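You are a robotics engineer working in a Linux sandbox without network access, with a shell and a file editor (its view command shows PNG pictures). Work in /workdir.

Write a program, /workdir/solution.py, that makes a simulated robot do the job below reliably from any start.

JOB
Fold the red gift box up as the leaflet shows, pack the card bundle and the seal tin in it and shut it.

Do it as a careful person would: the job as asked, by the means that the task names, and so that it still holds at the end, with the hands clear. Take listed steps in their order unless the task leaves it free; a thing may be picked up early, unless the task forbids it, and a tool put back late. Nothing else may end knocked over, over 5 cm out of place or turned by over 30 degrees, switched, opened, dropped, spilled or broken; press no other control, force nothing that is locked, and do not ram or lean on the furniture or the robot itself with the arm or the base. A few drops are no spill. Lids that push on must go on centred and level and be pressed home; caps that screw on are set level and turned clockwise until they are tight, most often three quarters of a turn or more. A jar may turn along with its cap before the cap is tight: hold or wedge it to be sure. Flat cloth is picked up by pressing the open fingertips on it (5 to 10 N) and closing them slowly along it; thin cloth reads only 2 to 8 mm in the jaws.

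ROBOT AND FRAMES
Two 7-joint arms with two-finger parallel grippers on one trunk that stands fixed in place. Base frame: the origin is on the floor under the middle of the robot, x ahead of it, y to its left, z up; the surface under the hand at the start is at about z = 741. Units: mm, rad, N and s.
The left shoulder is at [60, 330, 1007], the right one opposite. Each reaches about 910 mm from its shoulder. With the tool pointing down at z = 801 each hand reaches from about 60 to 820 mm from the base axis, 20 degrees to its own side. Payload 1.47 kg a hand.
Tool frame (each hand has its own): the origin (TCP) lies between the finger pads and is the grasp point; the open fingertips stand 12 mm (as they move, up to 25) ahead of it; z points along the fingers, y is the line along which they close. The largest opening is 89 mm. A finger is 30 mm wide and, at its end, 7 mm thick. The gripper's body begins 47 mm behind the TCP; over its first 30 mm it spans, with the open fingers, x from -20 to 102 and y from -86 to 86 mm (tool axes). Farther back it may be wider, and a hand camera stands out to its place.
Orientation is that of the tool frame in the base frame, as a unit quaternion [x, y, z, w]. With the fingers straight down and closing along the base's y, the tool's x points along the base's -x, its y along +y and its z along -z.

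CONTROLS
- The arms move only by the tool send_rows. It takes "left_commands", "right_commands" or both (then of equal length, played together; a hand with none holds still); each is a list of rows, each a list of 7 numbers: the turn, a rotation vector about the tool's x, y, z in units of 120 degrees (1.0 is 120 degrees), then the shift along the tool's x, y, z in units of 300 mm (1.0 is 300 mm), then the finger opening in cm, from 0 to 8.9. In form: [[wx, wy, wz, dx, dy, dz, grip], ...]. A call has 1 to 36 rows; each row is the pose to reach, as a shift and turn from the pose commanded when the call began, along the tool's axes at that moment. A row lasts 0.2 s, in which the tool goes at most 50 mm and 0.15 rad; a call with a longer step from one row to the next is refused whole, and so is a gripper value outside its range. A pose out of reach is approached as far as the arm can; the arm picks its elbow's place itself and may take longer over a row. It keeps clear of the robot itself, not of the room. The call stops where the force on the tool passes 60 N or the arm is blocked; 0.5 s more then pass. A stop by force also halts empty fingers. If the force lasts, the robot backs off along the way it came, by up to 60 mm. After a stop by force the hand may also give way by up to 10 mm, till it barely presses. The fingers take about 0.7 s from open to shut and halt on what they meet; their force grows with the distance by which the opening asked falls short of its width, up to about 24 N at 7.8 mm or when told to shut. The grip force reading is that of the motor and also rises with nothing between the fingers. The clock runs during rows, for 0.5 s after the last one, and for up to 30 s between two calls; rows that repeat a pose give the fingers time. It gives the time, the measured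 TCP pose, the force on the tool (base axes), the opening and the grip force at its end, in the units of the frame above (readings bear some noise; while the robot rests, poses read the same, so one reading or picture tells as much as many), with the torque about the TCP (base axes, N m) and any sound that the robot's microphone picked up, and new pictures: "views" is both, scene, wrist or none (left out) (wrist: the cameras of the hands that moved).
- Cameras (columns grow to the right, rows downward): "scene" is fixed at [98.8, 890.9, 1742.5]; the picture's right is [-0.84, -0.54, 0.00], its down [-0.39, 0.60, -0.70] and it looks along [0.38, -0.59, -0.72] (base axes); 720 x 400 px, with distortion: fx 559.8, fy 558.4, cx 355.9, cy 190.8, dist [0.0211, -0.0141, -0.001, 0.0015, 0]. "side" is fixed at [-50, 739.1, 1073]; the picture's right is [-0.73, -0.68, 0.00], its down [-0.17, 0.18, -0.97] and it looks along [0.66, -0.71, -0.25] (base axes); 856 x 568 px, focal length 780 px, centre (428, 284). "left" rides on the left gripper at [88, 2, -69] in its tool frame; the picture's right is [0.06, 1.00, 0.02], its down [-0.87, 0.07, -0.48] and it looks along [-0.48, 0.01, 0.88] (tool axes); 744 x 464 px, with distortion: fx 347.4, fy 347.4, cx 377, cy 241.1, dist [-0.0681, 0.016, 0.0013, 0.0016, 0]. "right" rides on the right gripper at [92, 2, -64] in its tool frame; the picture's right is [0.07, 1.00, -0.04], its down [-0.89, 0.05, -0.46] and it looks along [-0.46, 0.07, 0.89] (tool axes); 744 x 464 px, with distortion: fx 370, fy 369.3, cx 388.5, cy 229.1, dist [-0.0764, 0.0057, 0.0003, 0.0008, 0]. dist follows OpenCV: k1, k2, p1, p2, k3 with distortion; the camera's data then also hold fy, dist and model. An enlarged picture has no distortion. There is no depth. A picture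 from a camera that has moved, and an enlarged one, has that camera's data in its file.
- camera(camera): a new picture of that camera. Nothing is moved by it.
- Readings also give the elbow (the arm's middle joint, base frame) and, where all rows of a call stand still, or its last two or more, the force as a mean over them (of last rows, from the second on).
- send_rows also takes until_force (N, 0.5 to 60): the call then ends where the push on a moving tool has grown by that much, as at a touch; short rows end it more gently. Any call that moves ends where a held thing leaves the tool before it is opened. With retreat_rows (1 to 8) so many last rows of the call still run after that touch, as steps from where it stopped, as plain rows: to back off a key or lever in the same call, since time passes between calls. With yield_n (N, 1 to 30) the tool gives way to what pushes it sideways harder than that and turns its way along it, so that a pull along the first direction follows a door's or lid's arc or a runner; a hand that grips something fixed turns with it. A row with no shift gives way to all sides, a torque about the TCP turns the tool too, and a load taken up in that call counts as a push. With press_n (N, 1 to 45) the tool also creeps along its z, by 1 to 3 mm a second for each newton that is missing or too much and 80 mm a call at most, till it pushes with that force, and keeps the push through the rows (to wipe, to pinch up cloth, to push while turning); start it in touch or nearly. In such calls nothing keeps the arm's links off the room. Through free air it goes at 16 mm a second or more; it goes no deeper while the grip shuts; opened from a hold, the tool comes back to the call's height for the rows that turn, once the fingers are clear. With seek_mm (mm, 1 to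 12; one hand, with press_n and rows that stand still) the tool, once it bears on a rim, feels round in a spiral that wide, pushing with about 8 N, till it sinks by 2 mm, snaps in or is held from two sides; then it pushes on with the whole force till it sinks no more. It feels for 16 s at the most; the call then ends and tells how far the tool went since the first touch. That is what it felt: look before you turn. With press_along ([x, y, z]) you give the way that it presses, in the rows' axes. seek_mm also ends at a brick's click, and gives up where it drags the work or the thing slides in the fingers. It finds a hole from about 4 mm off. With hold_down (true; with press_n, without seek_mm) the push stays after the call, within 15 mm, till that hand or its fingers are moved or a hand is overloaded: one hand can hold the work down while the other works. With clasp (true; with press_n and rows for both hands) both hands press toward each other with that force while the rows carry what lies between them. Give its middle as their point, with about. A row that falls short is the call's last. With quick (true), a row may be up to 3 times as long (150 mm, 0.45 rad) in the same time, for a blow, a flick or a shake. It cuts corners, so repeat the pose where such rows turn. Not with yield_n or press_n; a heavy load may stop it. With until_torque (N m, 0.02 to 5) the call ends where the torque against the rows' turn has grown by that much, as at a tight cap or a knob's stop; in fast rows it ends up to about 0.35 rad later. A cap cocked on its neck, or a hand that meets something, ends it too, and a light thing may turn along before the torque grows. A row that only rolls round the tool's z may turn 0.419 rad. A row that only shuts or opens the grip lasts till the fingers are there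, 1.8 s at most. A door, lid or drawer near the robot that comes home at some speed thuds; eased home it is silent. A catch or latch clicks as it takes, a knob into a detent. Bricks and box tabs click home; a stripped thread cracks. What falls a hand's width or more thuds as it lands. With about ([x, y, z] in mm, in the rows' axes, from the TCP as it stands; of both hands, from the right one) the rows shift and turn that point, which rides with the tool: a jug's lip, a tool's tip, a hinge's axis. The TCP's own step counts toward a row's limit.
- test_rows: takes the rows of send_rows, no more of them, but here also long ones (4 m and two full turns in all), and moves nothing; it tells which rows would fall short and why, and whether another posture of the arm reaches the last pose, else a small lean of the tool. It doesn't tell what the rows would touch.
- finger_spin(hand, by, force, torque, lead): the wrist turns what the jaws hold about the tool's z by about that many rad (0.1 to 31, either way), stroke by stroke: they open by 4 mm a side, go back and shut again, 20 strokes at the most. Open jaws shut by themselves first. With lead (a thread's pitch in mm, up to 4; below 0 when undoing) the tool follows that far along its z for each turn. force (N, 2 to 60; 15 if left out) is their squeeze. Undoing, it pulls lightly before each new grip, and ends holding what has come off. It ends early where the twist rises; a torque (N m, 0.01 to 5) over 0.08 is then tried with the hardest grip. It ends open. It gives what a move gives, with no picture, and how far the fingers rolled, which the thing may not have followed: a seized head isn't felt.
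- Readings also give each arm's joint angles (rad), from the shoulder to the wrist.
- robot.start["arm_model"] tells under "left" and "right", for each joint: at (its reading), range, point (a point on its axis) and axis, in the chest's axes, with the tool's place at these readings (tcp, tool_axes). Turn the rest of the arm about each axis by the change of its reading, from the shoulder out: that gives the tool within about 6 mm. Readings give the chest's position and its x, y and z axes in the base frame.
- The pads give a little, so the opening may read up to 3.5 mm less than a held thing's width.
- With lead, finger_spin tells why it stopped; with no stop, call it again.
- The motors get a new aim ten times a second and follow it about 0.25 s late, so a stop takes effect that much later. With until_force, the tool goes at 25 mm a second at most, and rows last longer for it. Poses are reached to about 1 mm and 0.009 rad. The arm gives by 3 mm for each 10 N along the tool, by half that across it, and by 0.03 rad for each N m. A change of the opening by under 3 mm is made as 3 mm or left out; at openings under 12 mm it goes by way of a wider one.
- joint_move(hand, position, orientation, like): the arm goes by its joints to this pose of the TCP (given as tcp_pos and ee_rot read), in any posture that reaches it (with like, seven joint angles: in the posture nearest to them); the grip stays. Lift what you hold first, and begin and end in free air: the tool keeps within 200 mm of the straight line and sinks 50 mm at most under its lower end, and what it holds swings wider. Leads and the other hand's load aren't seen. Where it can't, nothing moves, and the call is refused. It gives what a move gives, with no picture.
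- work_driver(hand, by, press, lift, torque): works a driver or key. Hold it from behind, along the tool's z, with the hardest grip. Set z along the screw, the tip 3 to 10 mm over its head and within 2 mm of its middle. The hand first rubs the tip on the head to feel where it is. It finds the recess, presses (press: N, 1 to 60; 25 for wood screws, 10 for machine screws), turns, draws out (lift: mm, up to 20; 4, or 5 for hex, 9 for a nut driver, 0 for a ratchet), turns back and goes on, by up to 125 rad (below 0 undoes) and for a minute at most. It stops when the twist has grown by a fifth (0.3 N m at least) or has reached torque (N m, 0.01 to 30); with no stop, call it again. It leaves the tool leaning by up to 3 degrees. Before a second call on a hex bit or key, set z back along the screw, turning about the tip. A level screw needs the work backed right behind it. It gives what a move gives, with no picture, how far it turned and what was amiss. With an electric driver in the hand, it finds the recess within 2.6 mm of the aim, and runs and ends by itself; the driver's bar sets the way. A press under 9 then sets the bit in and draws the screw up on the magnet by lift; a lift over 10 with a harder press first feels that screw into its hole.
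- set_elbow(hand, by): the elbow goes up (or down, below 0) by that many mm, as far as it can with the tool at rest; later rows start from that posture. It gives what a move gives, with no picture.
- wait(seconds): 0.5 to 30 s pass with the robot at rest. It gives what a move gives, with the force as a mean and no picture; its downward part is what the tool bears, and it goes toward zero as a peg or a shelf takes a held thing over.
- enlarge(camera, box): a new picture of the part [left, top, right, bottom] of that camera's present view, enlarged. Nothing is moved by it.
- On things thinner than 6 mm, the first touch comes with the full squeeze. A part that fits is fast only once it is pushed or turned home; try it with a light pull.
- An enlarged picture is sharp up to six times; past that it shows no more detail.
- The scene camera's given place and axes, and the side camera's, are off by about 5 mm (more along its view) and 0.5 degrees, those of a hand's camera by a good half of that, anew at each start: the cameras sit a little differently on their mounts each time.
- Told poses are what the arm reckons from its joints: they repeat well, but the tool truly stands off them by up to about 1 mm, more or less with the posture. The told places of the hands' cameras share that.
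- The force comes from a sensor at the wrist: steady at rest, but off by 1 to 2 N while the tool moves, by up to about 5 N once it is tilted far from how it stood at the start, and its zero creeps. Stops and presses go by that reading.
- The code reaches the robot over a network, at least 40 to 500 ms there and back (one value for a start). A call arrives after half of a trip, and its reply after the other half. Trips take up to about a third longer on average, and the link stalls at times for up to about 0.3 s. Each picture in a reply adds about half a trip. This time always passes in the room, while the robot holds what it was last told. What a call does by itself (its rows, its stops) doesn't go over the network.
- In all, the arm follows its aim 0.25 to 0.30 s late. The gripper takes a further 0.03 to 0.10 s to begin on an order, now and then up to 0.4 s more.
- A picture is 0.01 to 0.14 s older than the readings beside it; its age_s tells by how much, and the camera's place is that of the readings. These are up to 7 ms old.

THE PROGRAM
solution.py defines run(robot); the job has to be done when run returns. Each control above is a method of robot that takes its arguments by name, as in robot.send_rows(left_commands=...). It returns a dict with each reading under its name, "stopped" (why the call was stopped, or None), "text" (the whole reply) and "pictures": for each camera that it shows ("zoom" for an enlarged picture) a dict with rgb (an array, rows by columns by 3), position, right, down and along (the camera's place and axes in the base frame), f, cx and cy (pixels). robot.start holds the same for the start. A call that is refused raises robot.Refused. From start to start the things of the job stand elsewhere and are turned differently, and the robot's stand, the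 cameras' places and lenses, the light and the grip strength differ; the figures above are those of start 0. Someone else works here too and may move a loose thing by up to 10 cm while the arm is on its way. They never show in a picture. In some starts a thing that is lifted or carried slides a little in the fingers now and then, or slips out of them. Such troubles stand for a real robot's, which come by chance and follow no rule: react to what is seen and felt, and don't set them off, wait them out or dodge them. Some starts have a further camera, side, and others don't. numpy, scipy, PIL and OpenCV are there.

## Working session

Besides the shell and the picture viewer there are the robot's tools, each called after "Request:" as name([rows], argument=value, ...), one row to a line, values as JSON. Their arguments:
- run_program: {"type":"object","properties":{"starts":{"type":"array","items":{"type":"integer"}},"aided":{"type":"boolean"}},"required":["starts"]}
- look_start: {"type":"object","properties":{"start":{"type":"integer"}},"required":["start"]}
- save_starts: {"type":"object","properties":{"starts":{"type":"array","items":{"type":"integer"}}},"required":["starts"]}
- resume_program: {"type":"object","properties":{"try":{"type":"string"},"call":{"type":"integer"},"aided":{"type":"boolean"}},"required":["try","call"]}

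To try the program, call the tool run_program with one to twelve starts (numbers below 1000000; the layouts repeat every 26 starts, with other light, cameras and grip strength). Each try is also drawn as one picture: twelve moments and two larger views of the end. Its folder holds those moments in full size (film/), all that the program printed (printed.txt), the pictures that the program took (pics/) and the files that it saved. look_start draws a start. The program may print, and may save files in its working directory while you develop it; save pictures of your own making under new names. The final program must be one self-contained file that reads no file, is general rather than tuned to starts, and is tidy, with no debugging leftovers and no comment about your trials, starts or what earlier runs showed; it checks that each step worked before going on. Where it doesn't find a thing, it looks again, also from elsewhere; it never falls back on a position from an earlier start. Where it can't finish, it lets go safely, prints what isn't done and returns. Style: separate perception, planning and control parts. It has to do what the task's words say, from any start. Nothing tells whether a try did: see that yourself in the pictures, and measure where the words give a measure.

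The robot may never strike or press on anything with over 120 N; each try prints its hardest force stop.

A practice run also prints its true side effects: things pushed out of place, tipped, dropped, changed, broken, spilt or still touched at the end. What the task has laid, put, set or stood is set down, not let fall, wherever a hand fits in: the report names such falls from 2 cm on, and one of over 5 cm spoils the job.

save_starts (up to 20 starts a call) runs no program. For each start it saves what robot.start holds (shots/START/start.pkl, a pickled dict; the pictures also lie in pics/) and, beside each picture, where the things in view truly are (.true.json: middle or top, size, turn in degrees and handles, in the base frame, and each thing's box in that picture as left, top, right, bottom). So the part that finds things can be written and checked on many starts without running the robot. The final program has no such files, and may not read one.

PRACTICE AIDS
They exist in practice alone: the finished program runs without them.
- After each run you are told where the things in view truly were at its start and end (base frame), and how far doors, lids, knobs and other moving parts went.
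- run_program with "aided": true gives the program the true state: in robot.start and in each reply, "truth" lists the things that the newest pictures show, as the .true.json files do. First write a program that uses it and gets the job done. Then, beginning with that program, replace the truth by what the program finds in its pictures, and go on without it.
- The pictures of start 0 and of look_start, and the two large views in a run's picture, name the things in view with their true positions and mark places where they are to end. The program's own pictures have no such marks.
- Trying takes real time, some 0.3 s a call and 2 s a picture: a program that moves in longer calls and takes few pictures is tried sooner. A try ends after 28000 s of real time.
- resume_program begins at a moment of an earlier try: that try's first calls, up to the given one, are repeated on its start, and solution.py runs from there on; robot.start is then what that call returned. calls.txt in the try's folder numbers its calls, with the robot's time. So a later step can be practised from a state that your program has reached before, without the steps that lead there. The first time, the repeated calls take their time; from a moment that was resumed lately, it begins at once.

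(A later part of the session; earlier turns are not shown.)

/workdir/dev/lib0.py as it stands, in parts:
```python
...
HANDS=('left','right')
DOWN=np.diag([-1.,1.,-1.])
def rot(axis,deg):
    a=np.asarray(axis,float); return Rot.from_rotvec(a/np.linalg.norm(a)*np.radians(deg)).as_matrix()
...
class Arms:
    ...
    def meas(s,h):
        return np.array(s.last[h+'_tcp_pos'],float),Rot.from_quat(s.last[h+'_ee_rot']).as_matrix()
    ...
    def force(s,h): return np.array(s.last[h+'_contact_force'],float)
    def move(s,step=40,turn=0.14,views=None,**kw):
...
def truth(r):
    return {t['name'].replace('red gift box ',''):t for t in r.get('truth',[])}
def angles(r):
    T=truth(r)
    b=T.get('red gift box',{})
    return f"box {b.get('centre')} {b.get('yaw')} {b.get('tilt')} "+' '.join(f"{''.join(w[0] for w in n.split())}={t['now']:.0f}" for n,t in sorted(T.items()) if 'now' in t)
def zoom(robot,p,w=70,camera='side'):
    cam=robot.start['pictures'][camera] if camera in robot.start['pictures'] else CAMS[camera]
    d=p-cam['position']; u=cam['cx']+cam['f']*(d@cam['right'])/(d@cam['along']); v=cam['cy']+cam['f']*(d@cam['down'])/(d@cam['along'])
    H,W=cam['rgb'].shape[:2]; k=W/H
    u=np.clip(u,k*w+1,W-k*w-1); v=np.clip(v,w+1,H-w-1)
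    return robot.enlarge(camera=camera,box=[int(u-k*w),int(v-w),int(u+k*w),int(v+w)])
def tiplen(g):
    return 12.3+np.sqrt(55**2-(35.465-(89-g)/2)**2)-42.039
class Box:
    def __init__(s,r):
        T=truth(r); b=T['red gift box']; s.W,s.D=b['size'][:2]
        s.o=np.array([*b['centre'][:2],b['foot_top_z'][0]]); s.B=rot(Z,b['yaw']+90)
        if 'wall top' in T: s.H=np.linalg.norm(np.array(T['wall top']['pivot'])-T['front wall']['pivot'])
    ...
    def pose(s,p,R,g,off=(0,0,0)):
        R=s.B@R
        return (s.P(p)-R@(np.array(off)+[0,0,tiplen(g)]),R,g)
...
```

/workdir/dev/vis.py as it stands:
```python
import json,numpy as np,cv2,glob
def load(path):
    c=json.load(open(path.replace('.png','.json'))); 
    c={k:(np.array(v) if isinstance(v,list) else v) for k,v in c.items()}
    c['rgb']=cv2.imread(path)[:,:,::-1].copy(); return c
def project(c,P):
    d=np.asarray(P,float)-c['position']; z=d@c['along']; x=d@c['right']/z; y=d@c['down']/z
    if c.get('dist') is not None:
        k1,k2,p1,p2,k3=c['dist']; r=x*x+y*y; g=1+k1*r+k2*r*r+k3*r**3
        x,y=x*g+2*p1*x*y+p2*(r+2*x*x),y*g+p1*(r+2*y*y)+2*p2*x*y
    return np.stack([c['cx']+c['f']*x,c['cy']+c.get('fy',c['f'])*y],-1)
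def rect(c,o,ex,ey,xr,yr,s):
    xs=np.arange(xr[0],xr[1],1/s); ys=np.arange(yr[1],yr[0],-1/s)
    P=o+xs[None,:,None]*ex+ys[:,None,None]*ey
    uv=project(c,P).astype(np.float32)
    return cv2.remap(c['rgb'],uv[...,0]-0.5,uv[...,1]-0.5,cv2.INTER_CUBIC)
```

Request:
run_program(starts=[0], aided=true)

```text
start 0: the program ran to its end; ended at 99 s after 36 calls; force stops 0; side effects: gift box is still touched; gift box left side is still touched; picture: runs/008_start0/film.png
truly, at the start (base frame, mm): red gift box middle [456.0, 4.0, 743.0], turned -108.0 degrees; card bundle middle [396.0, 317.0, 749.0], turned -128.0 degrees; red gift box inside top [458.0, 4.0, 744.0], turned -108.0 degrees; seal tin middle [467.0, -189.0, 749.0], turned -96.0 degrees; red gift box right side middle [422.0, -102.0, 743.0], turned to 0.0 degrees (shut 90.0, open 0.0); red gift box right back ear middle [511.0, -131.0, 743.0], turned to 0.0 degrees (shut 90.0, open 0.0); red gift box right front ear middle [329.0, -72.0, 743.0], turned to -0.0 degrees (shut 90.0, open 0.0); red gift box right lid wing middle [602.0, -149.0, 743.0], turned to 0.0 degrees (shut 90.0, open 0.0); red gift box left front ear middle [397.0, 141.0, 743.0], turned to -0.0 degrees (shut 90.0, open 0.0); red gift box back wall middle [546.0, -25.0, 743.0], turned to -0.0 degrees (shut 90.0, open 0.0); red gift box left side middle [491.0, 111.0, 743.0], turned to 0.0 degrees (shut 90.0, open 0.0); red gift box front wall middle [367.0, 33.0, 743.0], turned to -0.0 degrees (shut 90.0, open 0.0); red gift box wall top middle [341.0, 42.0, 743.0], turned to -0.0 degrees (shut 90.0, open 0.0); red gift box lid middle [630.0, -52.0, 743.0], turned to 0.0 degrees (shut 90.0, open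 0.0); red gift box left back ear middle [580.0, 82.0, 743.0], turned to 0.0 degrees (shut 90.0, open 0.0); red gift box inner wall middle [315.0, 50.0, 743.0], turned to 0.0 degrees (shut 90.0, open 0.0)
truly, at the end (base frame, mm): red gift box middle [458.0, 5.0, 743.0], turned -108.0 degrees; card bundle middle [396.0, 317.0, 749.0], turned -128.0 degrees; red gift box inside top [460.0, 4.0, 744.0], turned -108.0 degrees; seal tin middle [467.0, -189.0, 749.0], turned -96.0 degrees; red gift box left side middle [493.0, 112.0, 743.0], turned to -0.0 degrees (shut 90.0, open 0.0); red gift box right side middle [424.0, -101.0, 743.0], turned to 0.0 degrees (shut 90.0, open 0.0); red gift box left front ear middle [400.0, 142.0, 743.0], turned to 0.1 degrees (shut 90.0, open 0.0); red gift box left back ear middle [582.0, 83.0, 743.0], turned to 0.1 degrees (shut 90.0, open 0.0); red gift box front wall middle [369.0, 34.0, 743.0], turned to 0.0 degrees (shut 90.0, open 0.0); red gift box back wall middle [548.0, -24.0, 743.0], turned to 0.0 degrees (shut 90.0, open 0.0); red gift box right back ear middle [513.0, -130.0, 743.0], turned to 0.0 degrees (shut 90.0, open 0.0); red gift box right front ear middle [331.0, -71.0, 743.0], turned to -0.0 degrees (shut 90.0, open 0.0); red gift box wall top middle [343.0, 42.0, 743.0], turned to -0.0 degrees (shut 90.0, open 0.0); red gift box inner wall middle [317.0, 51.0, 743.0], turned to -0.0 degrees (shut 90.0, open 0.0); red gift box lid middle [632.0, -51.0, 743.0], turned to -0.0 degrees (shut 90.0, open 0.0); red gift box left lid wing middle [666.0, 44.0, 743.0], turned to 0.0 degrees (shut 90.0, open 0.0)
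truly, parts that move: red gift box right side turns from 90 (shut) to 0 (open) degrees: 0 at the start, 0 to 0 on the way, 0 at the end; red gift box right back ear turns from 90 (shut) to 0 (open) degrees: 0 at the start, 0 to 0 on the way, 0 at the end; red gift box right front ear turns from 90 (shut) to 0 (open) degrees: -0 at the start, -0 to -0 on the way, -0 at the end; red gift box right lid wing turns from 90 (shut) to 0 (open) degrees: 0 at the start, 0 to 0 on the way, 0 at the end; red gift box left front ear turns from 90 (shut) to 0 (open) degrees: -0 at the start, -0 to 0.1 on the way, 0.1 at the end; red gift box back wall turns from 90 (shut) to 0 (open) degrees: -0 at the start, -0 to -0 on the way, 0 at the end; red gift box left side turns from 90 (shut) to 0 (open) degrees: 0 at the start, 0 to 0.2 on the way, -0 at the end; red gift box front wall turns from 90 (shut) to 0 (open) degrees: -0 at the start, -0 to -0 on the way, 0 at the end
 1.5] M -78 Fr [-2.6 -2.8 12.4]
## at 60 box [457.0, 5.0, 743.0] -108.0 0 bw=0 fw=0 iw=-0 lbe=0 lfe=0 llw=0 ls=0 l=-0 rbe=0 rfe=0 rs=0 wt=-0
45 [ -0.3 116.   27.3] Fl [ 1.3 -1.5  1.4] M -77 Fr [-2.7 -3.  12.2]
rel [  0.5 121.1  23.8] Fl [0.6 0.1 5.8] M -190 Fr [-2.5 -2.8 12.1]
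## rel box [457.0, 5.0, 743.0] -108.0 0 bw=0 fw=0 iw=-0 lbe=0 lfe=0 llw=0 ls=-0 l=-0 rbe=0 rfe=0 rs=0 wt=-0
90 [ 0.1 89.4 39.4] Fl [ 1.3 -1.5  1.2] M -57 Fr [-2.7 -3.1 11.9]
## at 90 box [457.0, 5.0, 743.0] -108.0 0 bw=0 fw=0 iw=-0 lbe=0 lfe=0 llw=0 ls=-0 l=-0 rbe=0 rfe=0 rs=0 wt=-0
75 [-0.5 98.8 38.3] Fl [ 1.2 -1.4  1.2] M -64 Fr [-2.3 -2.7 12.2]
rel [ -0.6 116.5  26.5] Fl [-4.7 -7.1 17.5] M -677 Fr [-1.8 -2.3 11.4]
## rel box [457.0, 5.0, 743.0] -108.0 0 bw=0 fw=0 iw=-0 lbe=0 lfe=0 llw=0 ls=-0 l=-0 rbe=0 rfe=0 rs=0 wt=-0
110 [-0.6 76.2 37.4] Fl [ 1.3 -1.5  1.5] M -35 Fr [-2.3 -2.5 11.9]
## at 110 box [457.0, 5.0, 743.0] -108.0 0 bw=0 fw=0 iw=-0 lbe=0 lfe=0 llw=0 ls=-0 l=-0 rbe=0 rfe=0 rs=0 wt=-0
95 [-0.7 86.3 39.7] Fl [ 1.3 -1.5  1.5] M -53 Fr [-2.4 -2.6 12. ]
rel [ -0.3 119.5  23.9] Fl [-2.8 -2.7 13.4] M -483 Fr [-1.7 -2.2 11.7]
## rel box [458.0, 5.0, 743.0] -108.0 0 bw=0 fw=0 iw=-0 lbe=0 lfe=0 llw=0 ls=-0 l=-0 rbe=0 rfe=0 rs=0 wt=-0
130 [-0.4 64.  31.5] Fl [ 1.2 -1.5  1.6] M -6 Fr [-2.1 -2.2 12.4]
## at 130 box [458.0, 5.0, 743.0] -108.0 0 bw=0 fw=0 iw=-0 lbe=0 lfe=0 llw=0 ls=-0 l=-0 rbe=0 rfe=0 rs=0 wt=-0
115 [-0.7 73.2 36.4] Fl [ 1.2 -1.6  1.2] M -39 Fr [-2.  -2.2 12.2]
rel [ -0.4 116.7  26.5] Fl [-4.2 -6.8 17.2] M -665 Fr [-1.2 -1.7 11.3]
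## rel box [458.0, 5.0, 743.0] -108.0 0 bw=0 fw=0 iw=-0 lbe=0 lfe=0 llw=0 ls=-0 l=-0 rbe=0 rfe=0 rs=0 wt=-0
145 [-0.2 58.5 26.4] Fl [-0.9  1.   5.9] M 198 Fr [-1.7 -1.8 11.9]
## at 145 box [458.0, 5.0, 743.0] -108.0 0 bw=0 fw=0 iw=-0 lbe=0 lfe=0 llw=0 ls=-0 l=-0 rbe=0 rfe=0 rs=0 wt=-0
130 [-0.4 64.5 31.5] Fl [ 1.  -1.5  1.4] M -11 Fr [-2.  -2.  11.9]
rel [ -0.1 116.8  26.6] Fl [-3.6 -6.3 17.6] M -667 Fr [-1.4 -1.4 11.1]
## rel box [458.0, 5.0, 743.0] -108.0 0 bw=0 fw=0 iw=-0 lbe=0 lfe=0 llw=0 ls=-0 l=-0 rbe=0 rfe=0 rs=0 wt=-0
## late box [458.0, 5.0, 743.0] -108.0 0 bw=0 fw=0 iw=-0 lbe=0 lfe=0 llw=0 ls=-0 l=-0 rbe=0 rfe=0 rs=0 wt=-0
145 [ 0.  59.  26.4] Fl [-1.4  0.4  6.5] M 198 Fr [-1.3 -1.5 11.4]
145 [ 0.3 58.8 26.4] Fl [-0.5  0.3  6.2] M 187 Fr [-1.  -1.5 11.3]
rel [ -0.3 116.6  26.5] Fl [-4.7 -7.2 18.1] M -698 Fr [-0.3 -1.1 11.1]
## rel box [458.0, 5.0, 743.0] -108.0 0 bw=0 fw=0 iw=-0 lbe=0 lfe=0 llw=0 ls=-0 l=-0 rbe=0 rfe=-0 rs=0 wt=-0
```

```bash
cd /workdir; head -7 $(ls -d runs/* | tail -1)/printed.txt
```

```text
176.0 140.0 48.08326112068523
a [ -0.3 143.9  29.7] Fl [ 0.6 -0.1  0.1] M -9 Fr [-0.1  0.3 -0.5]
b [ -0.7 143.9   0.7] Fl [0.1 0.3 0.7] M -39 Fr [-2.8 -3.2 12. ]
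pre [ -0.5 135.2   0.6] Fl [-0.   3.4  3.1] M -149 Fr [-2.8 -3.1 12.3]
20 [ -0.1 130.5  15.6] Fl [ 0.1  0.  -0.1] M 5 Fr [-2.7 -3.3 12.3]
60 [ -0.4 107.9  34. ] Fl [ 0.9 -1.5  1.5] M -78 Fr [-2.6 -2.8 12.4]
## at 60 box [457.0, 5.0, 743.0] -108.0 0 bw=0 fw=0 iw=-0 lbe=0 lfe=0 llw=0 ls=0 l=-0 rbe=0 rfe=0 rs=0 wt=-0
```

```bash
cd /workdir/dev; cat > e2.py <<'E'
def run(robot):
    A=Arms(robot); b=Box(robot.start); W,D,H=b.W,b.D,b.H
    Rr=rot(X,10)@DOWN; R0=Rl=rot(Z,90)@DOWN; g=0; off=(15.3,0,0)
    def Q():
        p,R=A.meas('left'); return b.B.T@(p+R@(np.array(off)+[0,0,tiplen(g)])-b.o)
    F0=np.zeros(3)
    def sh(tag):
        q=Q(); F=b.B.T@A.force('left')-F0
        print(tag,q,'Fl',F,'M %.0f'%(F[1]*(q[2]-1.5)-F[2]*(q[1]-W/2)),'Fr',b.B.T@A.force('right')); return F
    def ls(tag): print('##',tag,truth(zoom(robot,b.P(0,W/2,20),110)).get('left side',{}).get('now'))
    A.move(right=b.pose((0,-45,30),Rr,0),left=b.pose((0,W/2+H+8,30),Rl,g,off))
    A.move(right=b.pose((0,-47,-6),Rr,0),step=5)
    def arc(a,r): return b.pose((0,W/2+r*np.cos(np.radians(a)),0.5+(H-2)*np.sin(np.radians(a))),Rl,g,off)
    for r in (H-6,H-9,H-12):
        A.move(left=[b.pose((0,W/2+H+8,20),Rl,g,off),b.pose((0,W/2+H+8,0.5),Rl,g,off)],step=5)
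        A.move(left=[arc(0,r)]*3,step=2); sh('pre')
        A.move(left=[arc(a,r) for a in (2,4,6,10,15,20,20,20)])
        if sh('20')[1]>2: break
    else: return
    ls(20)
    def at(a,r=38):
        a=np.radians(a); return b.pose((0,W/2+r*np.cos(a)+1.5*np.sin(a),1.5+r*np.sin(a)-1.5*np.cos(a)),Rl,g,off)
    A.move(left=[arc(a,r) for a in (25,30,35,40,45,45,45)]); sh(45); ls(45)
    P=[]
    for a,t,r in ((50,10,r),(55,20,r),(60,35,38)):
        Rl=rot(X,-t)@R0; P.append(at(a,r))
    A.move(left=P)
    a0=60; F0=np.array([1,-1,1])
    for top in (60,90,110,125,135):
        A.move(left=[at(a) for a in np.arange(a0,top+1,10)]+[at(top)]*6); sh(top); ls('at')
        A.move(left=[at(top-15)]*4); sh(top-15)
        a0=45
        A.move(left=[at(a) for a in np.arange(top-15,a0-1,-10)]+[at(a0)]*6); sh('rel'); ls('rel')
    robot.wait(seconds=20); ls('late')
    A.move(left=[at(a) for a in np.arange(a0,top+1,10)]+[at(top)]*6); sh(top); A.last=robot.wait(seconds=15); sh(top);ls('at')
    A.move(left=[at(a) for a in np.arange(top-15,a0-1,-10)]+[at(a0)]*6); sh('rel'); ls('rel')
E
cat lib0.py e2.py > ../solution.py
```

```text
(no output)
```

Request:
run_program(starts=[0], aided=true)

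```text
start 0: the program ran to its end; ended at 99 s after 41 calls; force stops 0; side effects: gift box is still touched; picture: runs/009_start0/film.png
truly, at the start (base frame, mm): red gift box middle [456.0, 4.0, 743.0], turned -108.0 degrees; card bundle middle [396.0, 317.0, 749.0], turned -128.0 degrees; red gift box inside top [458.0, 4.0, 744.0], turned -108.0 degrees; seal tin middle [467.0, -189.0, 749.0], turned -96.0 degrees; red gift box right side middle [422.0, -102.0, 743.0], turned to 0.0 degrees (shut 90.0, open 0.0); red gift box right back ear middle [511.0, -131.0, 743.0], turned to 0.0 degrees (shut 90.0, open 0.0); red gift box right front ear middle [329.0, -72.0, 743.0], turned to -0.0 degrees (shut 90.0, open 0.0); red gift box right lid wing middle [602.0, -149.0, 743.0], turned to 0.0 degrees (shut 90.0, open 0.0); red gift box left front ear middle [397.0, 141.0, 743.0], turned to -0.0 degrees (shut 90.0, open 0.0); red gift box back wall middle [546.0, -25.0, 743.0], turned to -0.0 degrees (shut 90.0, open 0.0); red gift box left side middle [491.0, 111.0, 743.0], turned to 0.0 degrees (shut 90.0, open 0.0); red gift box front wall middle [367.0, 33.0, 743.0], turned to -0.0 degrees (shut 90.0, open 0.0); red gift box wall top middle [341.0, 42.0, 743.0], turned to -0.0 degrees (shut 90.0, open 0.0); red gift box lid middle [630.0, -52.0, 743.0], turned to 0.0 degrees (shut 90.0, open 0.0); red gift box left back ear middle [580.0, 82.0, 743.0], turned to 0.0 degrees (shut 90.0, open 0.0); red gift box inner wall middle [315.0, 50.0, 743.0], turned to 0.0 degrees (shut 90.0, open 0.0)
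truly, at the end (base frame, mm): red gift box middle [459.0, 5.0, 743.0], turned -108.0 degrees; card bundle middle [396.0, 317.0, 749.0], turned -128.0 degrees; red gift box inside top [461.0, 5.0, 744.0], turned -108.0 degrees; seal tin middle [467.0, -189.0, 749.0], turned -96.0 degrees; red gift box left side middle [487.0, 93.0, 766.0], turned to 80.3 degrees (shut 90.0, open 0.0); red gift box right side middle [424.0, -101.0, 743.0], turned to 0.0 degrees (shut 90.0, open 0.0); red gift box left front ear middle [395.0, 124.0, 766.0], turned to -1.4 degrees (shut 90.0, open 0.0); red gift box left back ear middle [576.0, 64.0, 766.0], turned to -1.4 degrees (shut 90.0, open 0.0); red gift box back wall middle [548.0, -24.0, 743.0], turned to 0.0 degrees (shut 90.0, open 0.0); red gift box front wall middle [369.0, 34.0, 743.0], turned to 0.0 degrees (shut 90.0, open 0.0); red gift box right back ear middle [513.0, -130.0, 743.0], turned to 0.0 degrees (shut 90.0, open 0.0); red gift box right front ear middle [331.0, -71.0, 743.0], turned to -0.0 degrees (shut 90.0, open 0.0); red gift box wall top middle [344.0, 43.0, 743.0], turned to -0.0 degrees (shut 90.0, open 0.0); red gift box inner wall middle [318.0, 51.0, 743.0], turned to -0.0 degrees (shut 90.0, open 0.0); red gift box lid middle [633.0, -51.0, 743.0], turned to -0.0 degrees (shut 90.0, open 0.0); red gift box right lid wing middle [604.0, -148.0, 743.0], turned to 0.0 degrees (shut 90.0, open 0.0)
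truly, parts that move: red gift box right side turns from 90 (shut) to 0 (open) degrees: 0 at the start, 0 to 0 on the way, 0 at the end; red gift box right back ear turns from 90 (shut) to 0 (open) degrees: 0 at the start, 0 to 0 on the way, 0 at the end; red gift box right front ear turns from 90 (shut) to 0 (open) degrees: -0 at the start, -0 to -0 on the way, -0 at the end; red gift box right lid wing turns from 90 (shut) to 0 (open) degrees: 0 at the start, 0 to 0 on the way, 0 at the end; red gift box left front ear turns from 90 (shut) to 0 (open) degrees: -0 at the start, -1.5 to -0 on the way, -1.4 at the end; red gift box back wall turns from 90 (shut) to 0 (open) degrees: -0 at the start, -0 to -0 on the way, 0 at the end; red gift box left side turns from 90 (shut) to 0 (open) degrees: 0 at the start, 0 to 135 on the way, 80.3 at the end; red gift box front wall turns from 90 (shut) to 0 (open) degrees: -0 at the start, -0 to -0 on the way, 0 at the end
pre [ -0.5 135.5   1. ] Fl [-0.8  7.9  0.2] M -14 Fr [-3.5 -6.5 19.3]
20 [ -0.4 133.5  14.9] Fl [ 0.5  8.3 -1.6] M 183 Fr [-3.5 -6.8 19.3]
## 20 17.5
45 [ -0.4 122.9  33.6] Fl [-2.   8.3  2.4] M 183 Fr [-3.5 -6.5 19.3]
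## 45 43.7
60 [  1.  118.   38.7] Fl [-3.8 12.2  9.7] M 162 Fr [-3.1 -7.  19. ]
## at 51.3
45 [  1.2 124.6  31.3] Fl [-2.1 10.6  7.3] M 50 Fr [-3.2 -7.3 19.3]
rel [  1.3 124.7  31.3] Fl [-2.  10.5  7.2] M 48 Fr [-3.  -7.3 19.7]
## rel 38.9
90 [ 1.3 92.8 49.6] Fl [-6.2  5.1 18.7] M 155 Fr [-2.7 -7.  18.9]
## at 84.5
75 [  1.6 104.4  46.5] Fl [-4.5  7.4 15.1] M 88 Fr [-2.7 -7.2 18.8]
rel [  1.6 123.5  32.7] Fl [-1.7 10.1  8.8] M 4 Fr [-3.2 -7.1 19.2]
## rel 41.1
110 [ 0.2 77.9 38.3] Fl [-1.9  2.6  1.8] M 113 Fr [-3.2 -7.2 19.6]
## at 107.6
95 [ 0.1 86.5 39.5] Fl [ 0.3  2.5 -0.2] M 94 Fr [-2.8 -7.  19.5]
rel [ -0.8 115.5  27.5] Fl [-0.1  0.2  0.3] M -2 Fr [-2.6 -6.4 19.2]
## rel 56.2
125 [-0.2 68.4 34.2] Fl [-0.3  3.3  0.8] M 125 Fr [-2.5 -6.5 19.2]
## at 123.7
110 [-0.5 76.5 38.1] Fl [0.2 0.9 1.7] M 51 Fr [-2.2 -6.4 18.6]
rel [ -0.5 115.6  27.3] Fl [-0.5  0.  -0.2] M 6 Fr [-2.2 -6.2 18.8]
## rel 65.8
135 [-0.4 63.3 30.1] Fl [-0.6  3.4  1. ] M 123 Fr [-2.8 -5.7 19.1]
## at 134.0
120 [-0.4 70.4 35.7] Fl [0.2 1.5 1.2] M 72 Fr [-2.8 -5.3 19.1]
rel [  0.1 115.5  27.5] Fl [-0.1 -0.1  0.2] M -8 Fr [-2.6 -5.4 19. ]
## rel 73.5
## late 73.5
135 [ 0.  63.  30.1] Fl [-0.6  3.1  1.7] M 132 Fr [-1.5 -4.3 18. ]
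135 [ 0.1 63.  30.1] Fl [-0.2  3.   1.6] M 124 Fr [-1.3 -4.1 18. ]
## at 135.0
rel [ -0.1 115.7  27.4] Fl [-0.  -0.1  0.1] M -4 Fr [-1.3 -4.2 17.9]
## rel 80.3
```

```bash
cd /workdir/dev; cat > /tmp/a.py <<'E'
import sys; sys.path.insert(0,'/workdir/dev')
from vis import *
import pickle
out=[]
for s in range(1,13):
    st=pickle.load(open(f'/workdir/shots/{s}/start.pkl','rb'))
    z=[t for f in glob.glob(f'/workdir/shots/{s}/pics/*.true.json') for t in json.load(open(f))['things'] if t['name']=='red gift box'][0]['foot_top_z'][0]
    im=rect(st['pictures']['scene'],np.array([0,0,z]),np.array([0,-1,0.]),np.array([1,0,0.]),(-550,550),(150,1000),0.4)[:,:,::-1].copy()
    for x in range(200,1000,100): cv2.line(im,(210,int((1000-x)*.4)),(230,int((1000-x)*.4)),(255,255,0)); cv2.putText(im,str(x),(232,int((1000-x)*.4)+4),0,.35,(255,255,0))
    cv2.putText(im,str(s),(5,20),0,.7,(0,255,255),2)
    out.append(im)
cv2.imwrite('/tmp/m.png',np.vstack([np.hstack(out[k*4:k*4+4]) for k in range(3)]))
E
python3 /tmp/a.py
```

```text
(no output)
```

View /tmp/m.png

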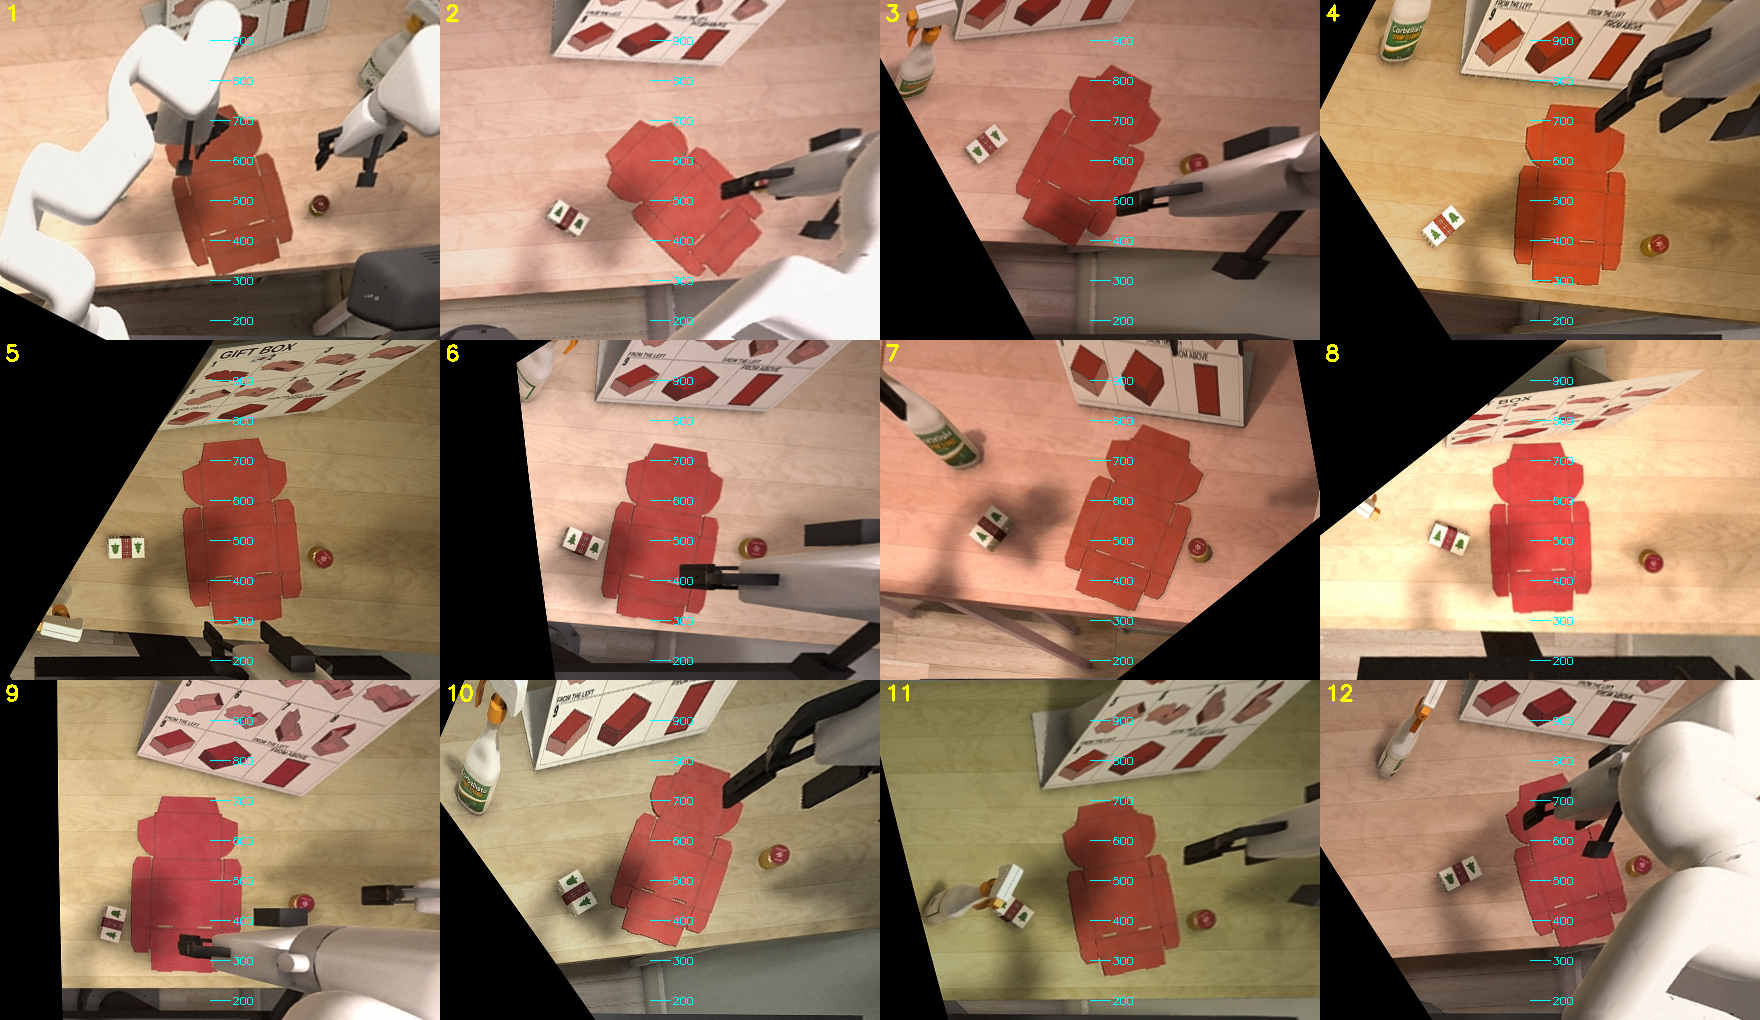

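```bash
cd /workdir/dev; cat > lib1.py <<'E'
SIGN={'left':1,'right':-1}; OTHER={'left':'right','right':'left'}
OUT={h:rot(Z,-90*SIGN[h])@DOWN for h in HANDS}
PX,PY=15.3,5.8
LOG=open('log.txt','w')
def log(*a): print(*a,file=LOG,flush=True)
def cs(a): return np.cos(np.radians(a)),np.sin(np.radians(a))
class Job:
    def __init__(s,robot,dims=None):
        s.robot=robot; s.A=Arms(robot); s.n=0
        r=robot.start if 'red gift box' in truth(robot.start) else robot.camera(camera='side')
        s.b=Box(r)
        if dims: s.b.H,s.b.o[2]=dims
        s.z0=s.b.o[2]
        global CAMS
        CAMS=r['pictures']
        if 'side' not in CAMS: CAMS=robot.camera(camera='side')['pictures']
    def look(s,tag,p=(0,0,30),w=110,refit=True):
        r=zoom(s.robot,s.b.P(p),w); s.n+=1
        cv2.imwrite(f'v{s.n:02d}_{tag}.jpg',r['pictures']['zoom']['rgb'][:,:,::-1])
        log('##',s.n,tag,'t',s.A.last['clock'],angles(r))
        T=truth(r)
        if refit and 'red gift box' in T:
            s.b.o[:2]=T['red gift box']['centre'][:2]; s.b.B=rot(Z,T['red gift box']['yaw']+90)
        return T
    def at(s,h,p,g,off=(0,0,0),lean=0,pitch=0,yaw=0):
        T=s.b.B@rot(Z,yaw)@rot(Y,pitch)@rot(X,-SIGN[h]*lean)
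        return (s.b.P(p)-T@(np.array(off,float)-Z*tiplen(g)),T@OUT[h],g)
    def tip(s,h):
        p,R=s.A.meas(h); return s.b.B.T@(p+R[:,2]*tiplen(s.A.last[h+'_width'])-s.b.o)
    def F(s,h): return s.b.B.T@s.A.force(h)
    def go(s,tag='',**kw):
        r=s.A.move(**kw)
        extra=[l for l in r['text'].split('\n') if not l.startswith(('left_','right_','clock','chest','left joints','right joints'))]
        log(tag,*[f"| {h[0]} {s.tip(h)} F{s.F(h)} w{r[h+'_width']}" for h in HANDS],*extra)
        return r
    def one(s,h,path,tag='',**kw): return s.go(tag,**{h:path},**kw)
    def ready(s):
        s.go('ready',**{h:[(np.array([400,SIGN[h]*220,1000.]),rot(Z,SIGN[h]*a)@DOWN,60) for a in (0,90,180,270)] for h in HANDS},turn=0.14)
    def press(s,h,xy,g=60,force=20,z=3,lean=8,above=70,**kw):
        off=(0,SIGN[h]*PX,0)
        p=s.at(h,(xy[0],xy[1]+off[1],z),g,off,lean,**kw)
        to=np.array([60,330*SIGN[h],0])-p[0]; to[2]=0; to/=np.linalg.norm(to)
        s.one(h,[(p[0]+Z*above,p[1],g),(p[0]+Z*10,p[1],g),(p[0]+Z*3,p[1],g),p,(p[0]+(0.35*to-Z)*force/2.9,p[1],g),(None,None,g)],'press',step=30)
    def up(s,h,z=80,y=None,g=None):
        p,R,g0=s.A.cmd[h]; q=p.copy(); q[2]=s.z0+25+z; path=[(q,R,g0)]
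        if y is not None: path.append(s.at(h,(0,SIGN[h]*y,z),g0 if g is None else g,lean=8))
        s.one(h,path,'up',step=30)
    def side(s,h,top=158):
        b=s.b; k=SIGN[h]; r0=b.H-1.5; off=(0,-k*PX,0); g=0
        def arc(a,pre): c,n=cs(a); return s.at(h,(0,k*(b.W/2+(r0-pre)*c+1.5*n),0.3+(r0-pre*.4-4*n*n)*n),g,off)
        def face(a,r,lean): c,n=cs(a); return s.at(h,(0,k*(b.W/2+r*c+1.5*n),1.5+r*n-1.5*c),g,off,lean)
        s.one(h,[s.at(h,(0,k*(b.W/2+r0+7),z),g,off) for z in (60,10,3,0.3)],'down')
        s.one(h,[arc(0,5)]*2,'pre',step=2)
        s.one(h,[arc(a,5) for a in (2,5,10,15,20,25,25)],'25')
        s.one(h,[arc(a,p) for a,p in ((32,5),(40,4),(50,3),(60,2),(70,1),(80,0))]+[face(a,r0-10,min(8,(a-90)/4)) for a in np.linspace(90,top,8)]+[(None,None,g)]*10,'top')
        s.look('side_top',refit=False)
        s.one(h,[face(a,r0-10,8) for a in np.linspace(top,70,8)]+[s.at(h,(0,k*(b.W/2+20),70),g,off,8)],'rel')
    def ear(s,h,e,top=150):
        b=s.b; k=SIGN[h]; g=0; x0=e*(b.D/2-3.3); r=36
        def pt(a,z=9):
            c,n=cs(a); N=np.array([e*n,k*c,0]); u=np.array([e*c,-k*n,0])
            P=np.array([x0,k*b.W/2,z])+r*u+N*(1.5+max(PX*abs(c)+PY*abs(n),8*abs(c)+13.2*abs(n)))
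            return s.at(h,P,g,lean=3)
        s.one(h,[pt(-25,70),pt(-25)]+[pt(a) for a in np.linspace(-10,top,14)]+[pt(top)]*6,'ear')
        s.look('ear_top',refit=False)
        s.one(h,[pt(a) for a in np.linspace(top,50,8)]+[pt(50,70)],'rel')
E
cat > e4.py <<'E'
def run(robot):
    J=Job(robot); b=J.b; A=J.A
    J.ready()
    J.press('right',(20,0),80,10,lean=0)
    p,R,g=A.cmd['right']; o=np.array([450,30,b.o[2]]); T=b.B.T
    J.one('right',(o+T@(p-b.o),T@R,g),'slide',step=6,turn=0.03)
    J.up('right'); J.look('slid')
    for h in HANDS:
        o=OTHER[h]
        J.up(h,y=150,g=0)
        J.press(o,(0,-SIGN[h]*48),60,22)
        J.side(h); J.look('side')
    for h in HANDS[::-1]:
        o=OTHER[h]
        if h=='left':
            J.up(h,y=150,g=0); J.press(o,(0,-SIGN[h]*48),40,10)
        J.ear(h,-1,145); J.look('ear')
E
cat lib0.py lib1.py e4.py > ../solution.py
cat > show.py <<'E'
import sys,glob,cv2,numpy as np,os
d=sorted(glob.glob('/workdir/runs/*'))[-1] if len(sys.argv)<2 or sys.argv[1]=='-' else glob.glob(f'/workdir/runs/{sys.argv[1]}*')[0]
print(d); os.system('date')
for f in glob.glob(d+'/**/log.txt',recursive=True): print(open(f).read())
fs=sorted(glob.glob(d+'/**/v*.jpg',recursive=True))
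if len(sys.argv)>2: fs=[f for f in fs if int(os.path.basename(f)[1:3]) in eval(sys.argv[2])]
ims=[]
n=2 if len(fs)<=4 else 3
for f in fs:
    i=cv2.resize(cv2.imread(f),(1500//n,1000//n),interpolation=cv2.INTER_AREA); i=(255*(i/255.)**0.75).astype('uint8'); cv2.putText(i,os.path.basename(f)[:-4],(5,20),0,.6,(0,255,255),2); ims.append(i)
while len(ims)%n: ims.append(ims[0]*0)
if ims: cv2.imwrite('/tmp/m.png',np.vstack([np.hstack(ims[k:k+n]) for k in range(0,len(ims),n)]))
E
```

```text
(no output)
```

Request:
run_program(starts=[0], aided=true)

```text
start 0: the program ran to its end; ended at 77 s after 34 calls; force stops 0; side effects: gift box is still touched; picture: runs/010_start0/film.png
truly, at the start (base frame, mm): red gift box middle [456.0, 4.0, 743.0], turned -108.0 degrees; card bundle middle [396.0, 317.0, 749.0], turned -128.0 degrees; red gift box inside top [458.0, 4.0, 744.0], turned -108.0 degrees; seal tin middle [467.0, -189.0, 749.0], turned -96.0 degrees; red gift box right side middle [422.0, -102.0, 743.0], turned to 0.0 degrees (shut 90.0, open 0.0); red gift box right back ear middle [511.0, -131.0, 743.0], turned to 0.0 degrees (shut 90.0, open 0.0); red gift box right front ear middle [329.0, -72.0, 743.0], turned to -0.0 degrees (shut 90.0, open 0.0); red gift box right lid wing middle [602.0, -149.0, 743.0], turned to 0.0 degrees (shut 90.0, open 0.0); red gift box left front ear middle [397.0, 141.0, 743.0], turned to -0.0 degrees (shut 90.0, open 0.0); red gift box back wall middle [546.0, -25.0, 743.0], turned to -0.0 degrees (shut 90.0, open 0.0); red gift box left side middle [491.0, 111.0, 743.0], turned to 0.0 degrees (shut 90.0, open 0.0); red gift box front wall middle [367.0, 33.0, 743.0], turned to -0.0 degrees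 (shut 90.0, open 0.0); red gift box wall top middle [341.0, 42.0, 743.0], turned to -0.0 degrees (shut 90.0, open 0.0); red gift box lid middle [630.0, -52.0, 743.0], turned to 0.0 degrees (shut 90.0, open 0.0); red gift box left back ear middle [580.0, 82.0, 743.0], turned to 0.0 degrees (shut 90.0, open 0.0); red gift box inner wall middle [315.0, 50.0, 743.0], turned to 0.0 degrees (shut 90.0, open 0.0)
truly, at the end (base frame, mm): red gift box middle [456.0, 22.0, 743.0], turned -106.0 degrees; card bundle middle [396.0, 317.0, 749.0], turned -128.0 degrees; red gift box inside top [458.0, 21.0, 744.0], turned -106.0 degrees; seal tin middle [467.0, -189.0, 749.0], turned -96.0 degrees; red gift box right side middle [431.0, -66.0, 766.0], turned to 81.1 degrees (shut 90.0, open 0.0); red gift box right front ear middle [368.0, -18.0, 771.0], turned to 77.3 degrees (shut 90.0, open 0.0); red gift box left front ear middle [391.0, 156.0, 746.0], turned to -0.4 degrees (shut 90.0, open 0.0); red gift box right back ear middle [519.0, -97.0, 765.0], turned to -12.1 degrees (shut 90.0, open 0.0); red gift box front wall middle [365.0, 47.0, 743.0], turned to 0.5 degrees (shut 90.0, open 0.0); red gift box back wall middle [546.0, -3.0, 743.0], turned to 0.0 degrees (shut 90.0, open 0.0); red gift box wall top middle [339.0, 54.0, 743.0], turned to -0.0 degrees (shut 90.0, open 0.0); red gift box inner wall middle [313.0, 62.0, 743.0], turned to -0.0 degrees (shut 90.0, open 0.0); red gift box left side middle [486.0, 130.0, 746.0], turned to 8.0 degrees (shut 90.0, open 0.0); red gift box left back ear middle [576.0, 104.0, 746.0], turned to -0.0 degrees (shut 90.0, open 0.0); red gift box lid middle [632.0, -27.0, 743.0], turned to -0.0 degrees (shut 90.0, open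 0.0); red gift box right lid wing middle [607.0, -125.0, 743.0], turned to 0.2 degrees (shut 90.0, open 0.0)
truly, parts that move: red gift box right side turns from 90 (shut) to 0 (open) degrees: 0 at the start, 0 to 147.5 on the way, 81.1 at the end; red gift box right back ear turns from 90 (shut) to 0 (open) degrees: 0 at the start, -30.6 to 0 on the way, -12.1 at the end; red gift box right front ear turns from 90 (shut) to 0 (open) degrees: -0 at the start, -30.7 to 142.2 on the way, 77.3 at the end; red gift box right lid wing turns from 90 (shut) to 0 (open) degrees: 0 at the start, 0 to 0.2 on the way, 0.2 at the end; red gift box left front ear turns from 90 (shut) to 0 (open) degrees: -0 at the start, -0.4 to -0 on the way, -0.4 at the end; red gift box back wall turns from 90 (shut) to 0 (open) degrees: -0 at the start, -0 to 0.6 on the way, 0 at the end; red gift box left side turns from 90 (shut) to 0 (open) degrees: 0 at the start, 0 to 11.6 on the way, 8 at the end; red gift box front wall turns from 90 (shut) to 0 (open) degrees: -0 at the start, -0 to 0.5 on the way, 0.5 at the end
STOP stopped in row 3 (right hand): the held thing left the tool; the commanded pose is now the measured one
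STOP stopped in row 3 (left hand): the held thing left the tool; the commanded pose is now the measured one
```

```bash
python3 /workdir/dev/show.py
```

```text
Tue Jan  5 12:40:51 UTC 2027
/workdir/runs/010_start0
ready | l [-120.   187.7  238. ] F[ 0.  -0.1  0.1] w60.0 | r [  16.  -230.2  237.8] F[ 0.5 -0.3 -0.2] w60.0
press | l [-120.   187.6  238. ] F[ 0.5  0.1 -0.2] w60.0 | r [19.6  0.1  3. ] F[-0.5 -1.   5.5] w80.8
slide | l [-120.   187.6  238. ] F[ 0.3 -0.  -0.2] w60.0 | r [ 6.4 27.6  3. ] F[ 1.4 -1.8  5.1] w80.8
up | l [-119.9  187.6  237.9] F[ 0.4  0.1 -0.2] w60.0 | r [ 4.5 27.7 89. ] F[ 0.   0.  -0.3] w80.0
## 1 slid t 17.2 box [456.0, 21.0, 743.0] -106.0 0 bw=-0 fw=0 iw=-0 lbe=0 lfe=0 llw=0 ls=0 l=-0 rbe=0 rfe=0 rs=0 wt=-0
up | l [ -0.2 148.8  79.8] F[0.8 0.  0.6] w0.0 | r [10.2 11.5 89.2] F[-0.1  0.1 -0.3] w80.0
press | l [ -0.3 149.2  80. ] F[ 0.1 -0.7  0.6] w0.0 | r [  0.1 -48.1   4.9] F[-0.8 -0.6 11.3] w61.5
down | l [ -0.9 156.4   0.8] F[-0.9  0.   2.7] w0.0 | r [  0.1 -48.1   4.8] F[-0.9 -0.7 12. ] w61.5
pre | l [ -0.3 149.4   0.9] F[-0.7  6.8  3.8] w0.0 | r [  0.1 -48.1   4.8] F[-0.8 -0.8 12.3] w61.5
25 | l [ -0.7 147.   16.6] F[ 1.   8.8 -1.5] w0.0 | r [  0.2 -49.1   5.1] F[-1.2 -3.3 14.2] w62.0
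top | l [-0.5 69.3 14.6] F[ 0.4 -0.1 -0.1] w0.0 | r [  0.6 -49.7   4.7] F[-1.1 -3.3 13. ] w62.0
## 2 side_top t 33.9 box [455.0, 19.0, 743.0] -106.0 0 bw=0 fw=0 iw=-0 lbe=-0 lfe=-0 llw=0 ls=10 l=-0 rbe=0 rfe=0 rs=1 wt=-0
rel | l [ -0.1 123.6  67.6] F[ 0.1 -0.5  0.7] w0.0 | r [  0.6 -49.6   4.7] F[-0.6 -3.2 12.7] w61.5
## 3 side t 36.5 box [455.0, 19.0, 743.0] -106.0 0 bw=0 fw=0 iw=-0 lbe=-0 lfe=-0 ls=10 l=-0 rbe=0 rfe=0 rlw=0 rs=1 wt=-0
up | l [ -0.1 125.   67.7] F[ 0.3 -0.4  0.5] w0.0 | r [ -1.  -48.   63.8] F[-0.5  0.4  0.1] w60.0 stopped in row 3 (right hand): the held thing left the tool; the commanded pose is now the measured one
press | l [-0.8 47.6  5.4] F[-1.1 -0.7 13.2] w62.0 | r [ -1.2 -48.1  63.8] F[-0.1 -0.   0.2] w60.0
down | l [-0.8 47.6  5.4] F[-1.1 -0.8 13.3] w62.0 | r [  -0.1 -156.9    0.3] F[0.2 0.1 0.1] w0.0
pre | l [-0.8 48.7  5.1] F[-1.1  0.8 13.4] w62.0 | r [   0.1 -149.6    0.3] F[ 0.3 -7.9  3.3] w0.0
25 | l [-0.4 49.5  6.1] F[-2.2  2.3 16.5] w61.5 | r [  -0.5 -147.4   16.5] F[ 1.1 -8.4 -1.2] w0.0
top | l [-0.3 51.1  5.1] F[-1.6  4.  15.2] w61.2 | r [  0.5 -69.9  19.5] F[-3.2 -6.4 11.7] w0.0
## 4 side_top t 52.6 box [456.0, 22.0, 743.0] -106.0 0 bw=0 fw=0 iw=-0 lbe=-0 lfe=-0 ls=10 l=-0 rbe=-31 rfe=-31 rlw=0 rs=148 wt=-0
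rel | l [-0.2 51.   5.2] F[-1.7  4.  15.4] w61.5 | r [  -0.4 -123.5   67.5] F[0.3 0.1 0.2] w0.0
## 5 side t 55.3 box [456.0, 22.0, 743.0] -106.0 0 bw=0 fw=0 iw=-0 lbe=-0 lfe=-0 llw=0 ls=10 l=-0 rbe=-12 rfe=-12 rs=81 wt=-0
ear | l [-0.4 47.6  5.1] F[-1.4  3.7 15.2] w61.5 | r [-47.1 -52.5   9. ] F[-0.2  0.5  1. ] w0.0
## 6 ear_top t 61.3 box [456.0, 22.0, 743.0] -106.0 0 bw=0 fw=0 iw=-0 lbe=-0 lfe=-0 llw=0 ls=10 l=-0 rbe=-12 rfe=142 rs=85 wt=-0
rel | l [-0.2 47.6  5.1] F[-1.2  3.7 15. ] w61.5 | r [-102.9  -71.1   70.1] F[-0.3 -0.2  0. ] w0.0
## 7 ear t 64.2 box [456.0, 22.0, 743.0] -106.0 0 bw=0 fw=0 iw=-0 lbe=-0 lfe=-0 llw=0 ls=10 l=-0 rbe=-12 rfe=77 rs=81 wt=-0
up | l [-3.8 45.8 62.9] F[ 0.2 -0.6  0. ] w59.2 | r [-102.8  -71.1   70. ] F[ 0.2 -0.1  0.1] w0.0 stopped in row 3 (left hand): the held thing left the tool; the commanded pose is now the measured one
press | l [-3.7 45.8 63. ] F[ 0.  -0.1  0.1] w59.2 | r [ -0.  -47.7   5. ] F[-0.9 -0.6  5.8] w40.0
ear | l [-47.6  53.5   8.9] F[ 0.   0.  -0.1] w0.0 | r [  0.  -47.7   5. ] F[-0.5 -1.   6.2] w40.0
## 8 ear_top t 73.7 box [456.0, 22.0, 743.0] -106.0 0 bw=0 fw=0 iw=-0 lbe=-0 lfe=-0 ls=8 l=-0 rbe=-12 rfe=77 rlw=0 rs=81 wt=-0
rel | l [-103.4   71.2   69.7] F[0.9 0.2 0.4] w0.0 | r [  0.  -47.7   5. ] F[-0.5 -1.1  5.8] w40.0
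## 9 ear t 76.6 box [456.0, 22.0, 743.0] -106.0 0 bw=0 fw=0 iw=-0 lbe=-0 lfe=-0 ls=8 l=-0 rbe=-12 rfe=77 rlw=0 rs=81 wt=-0
```

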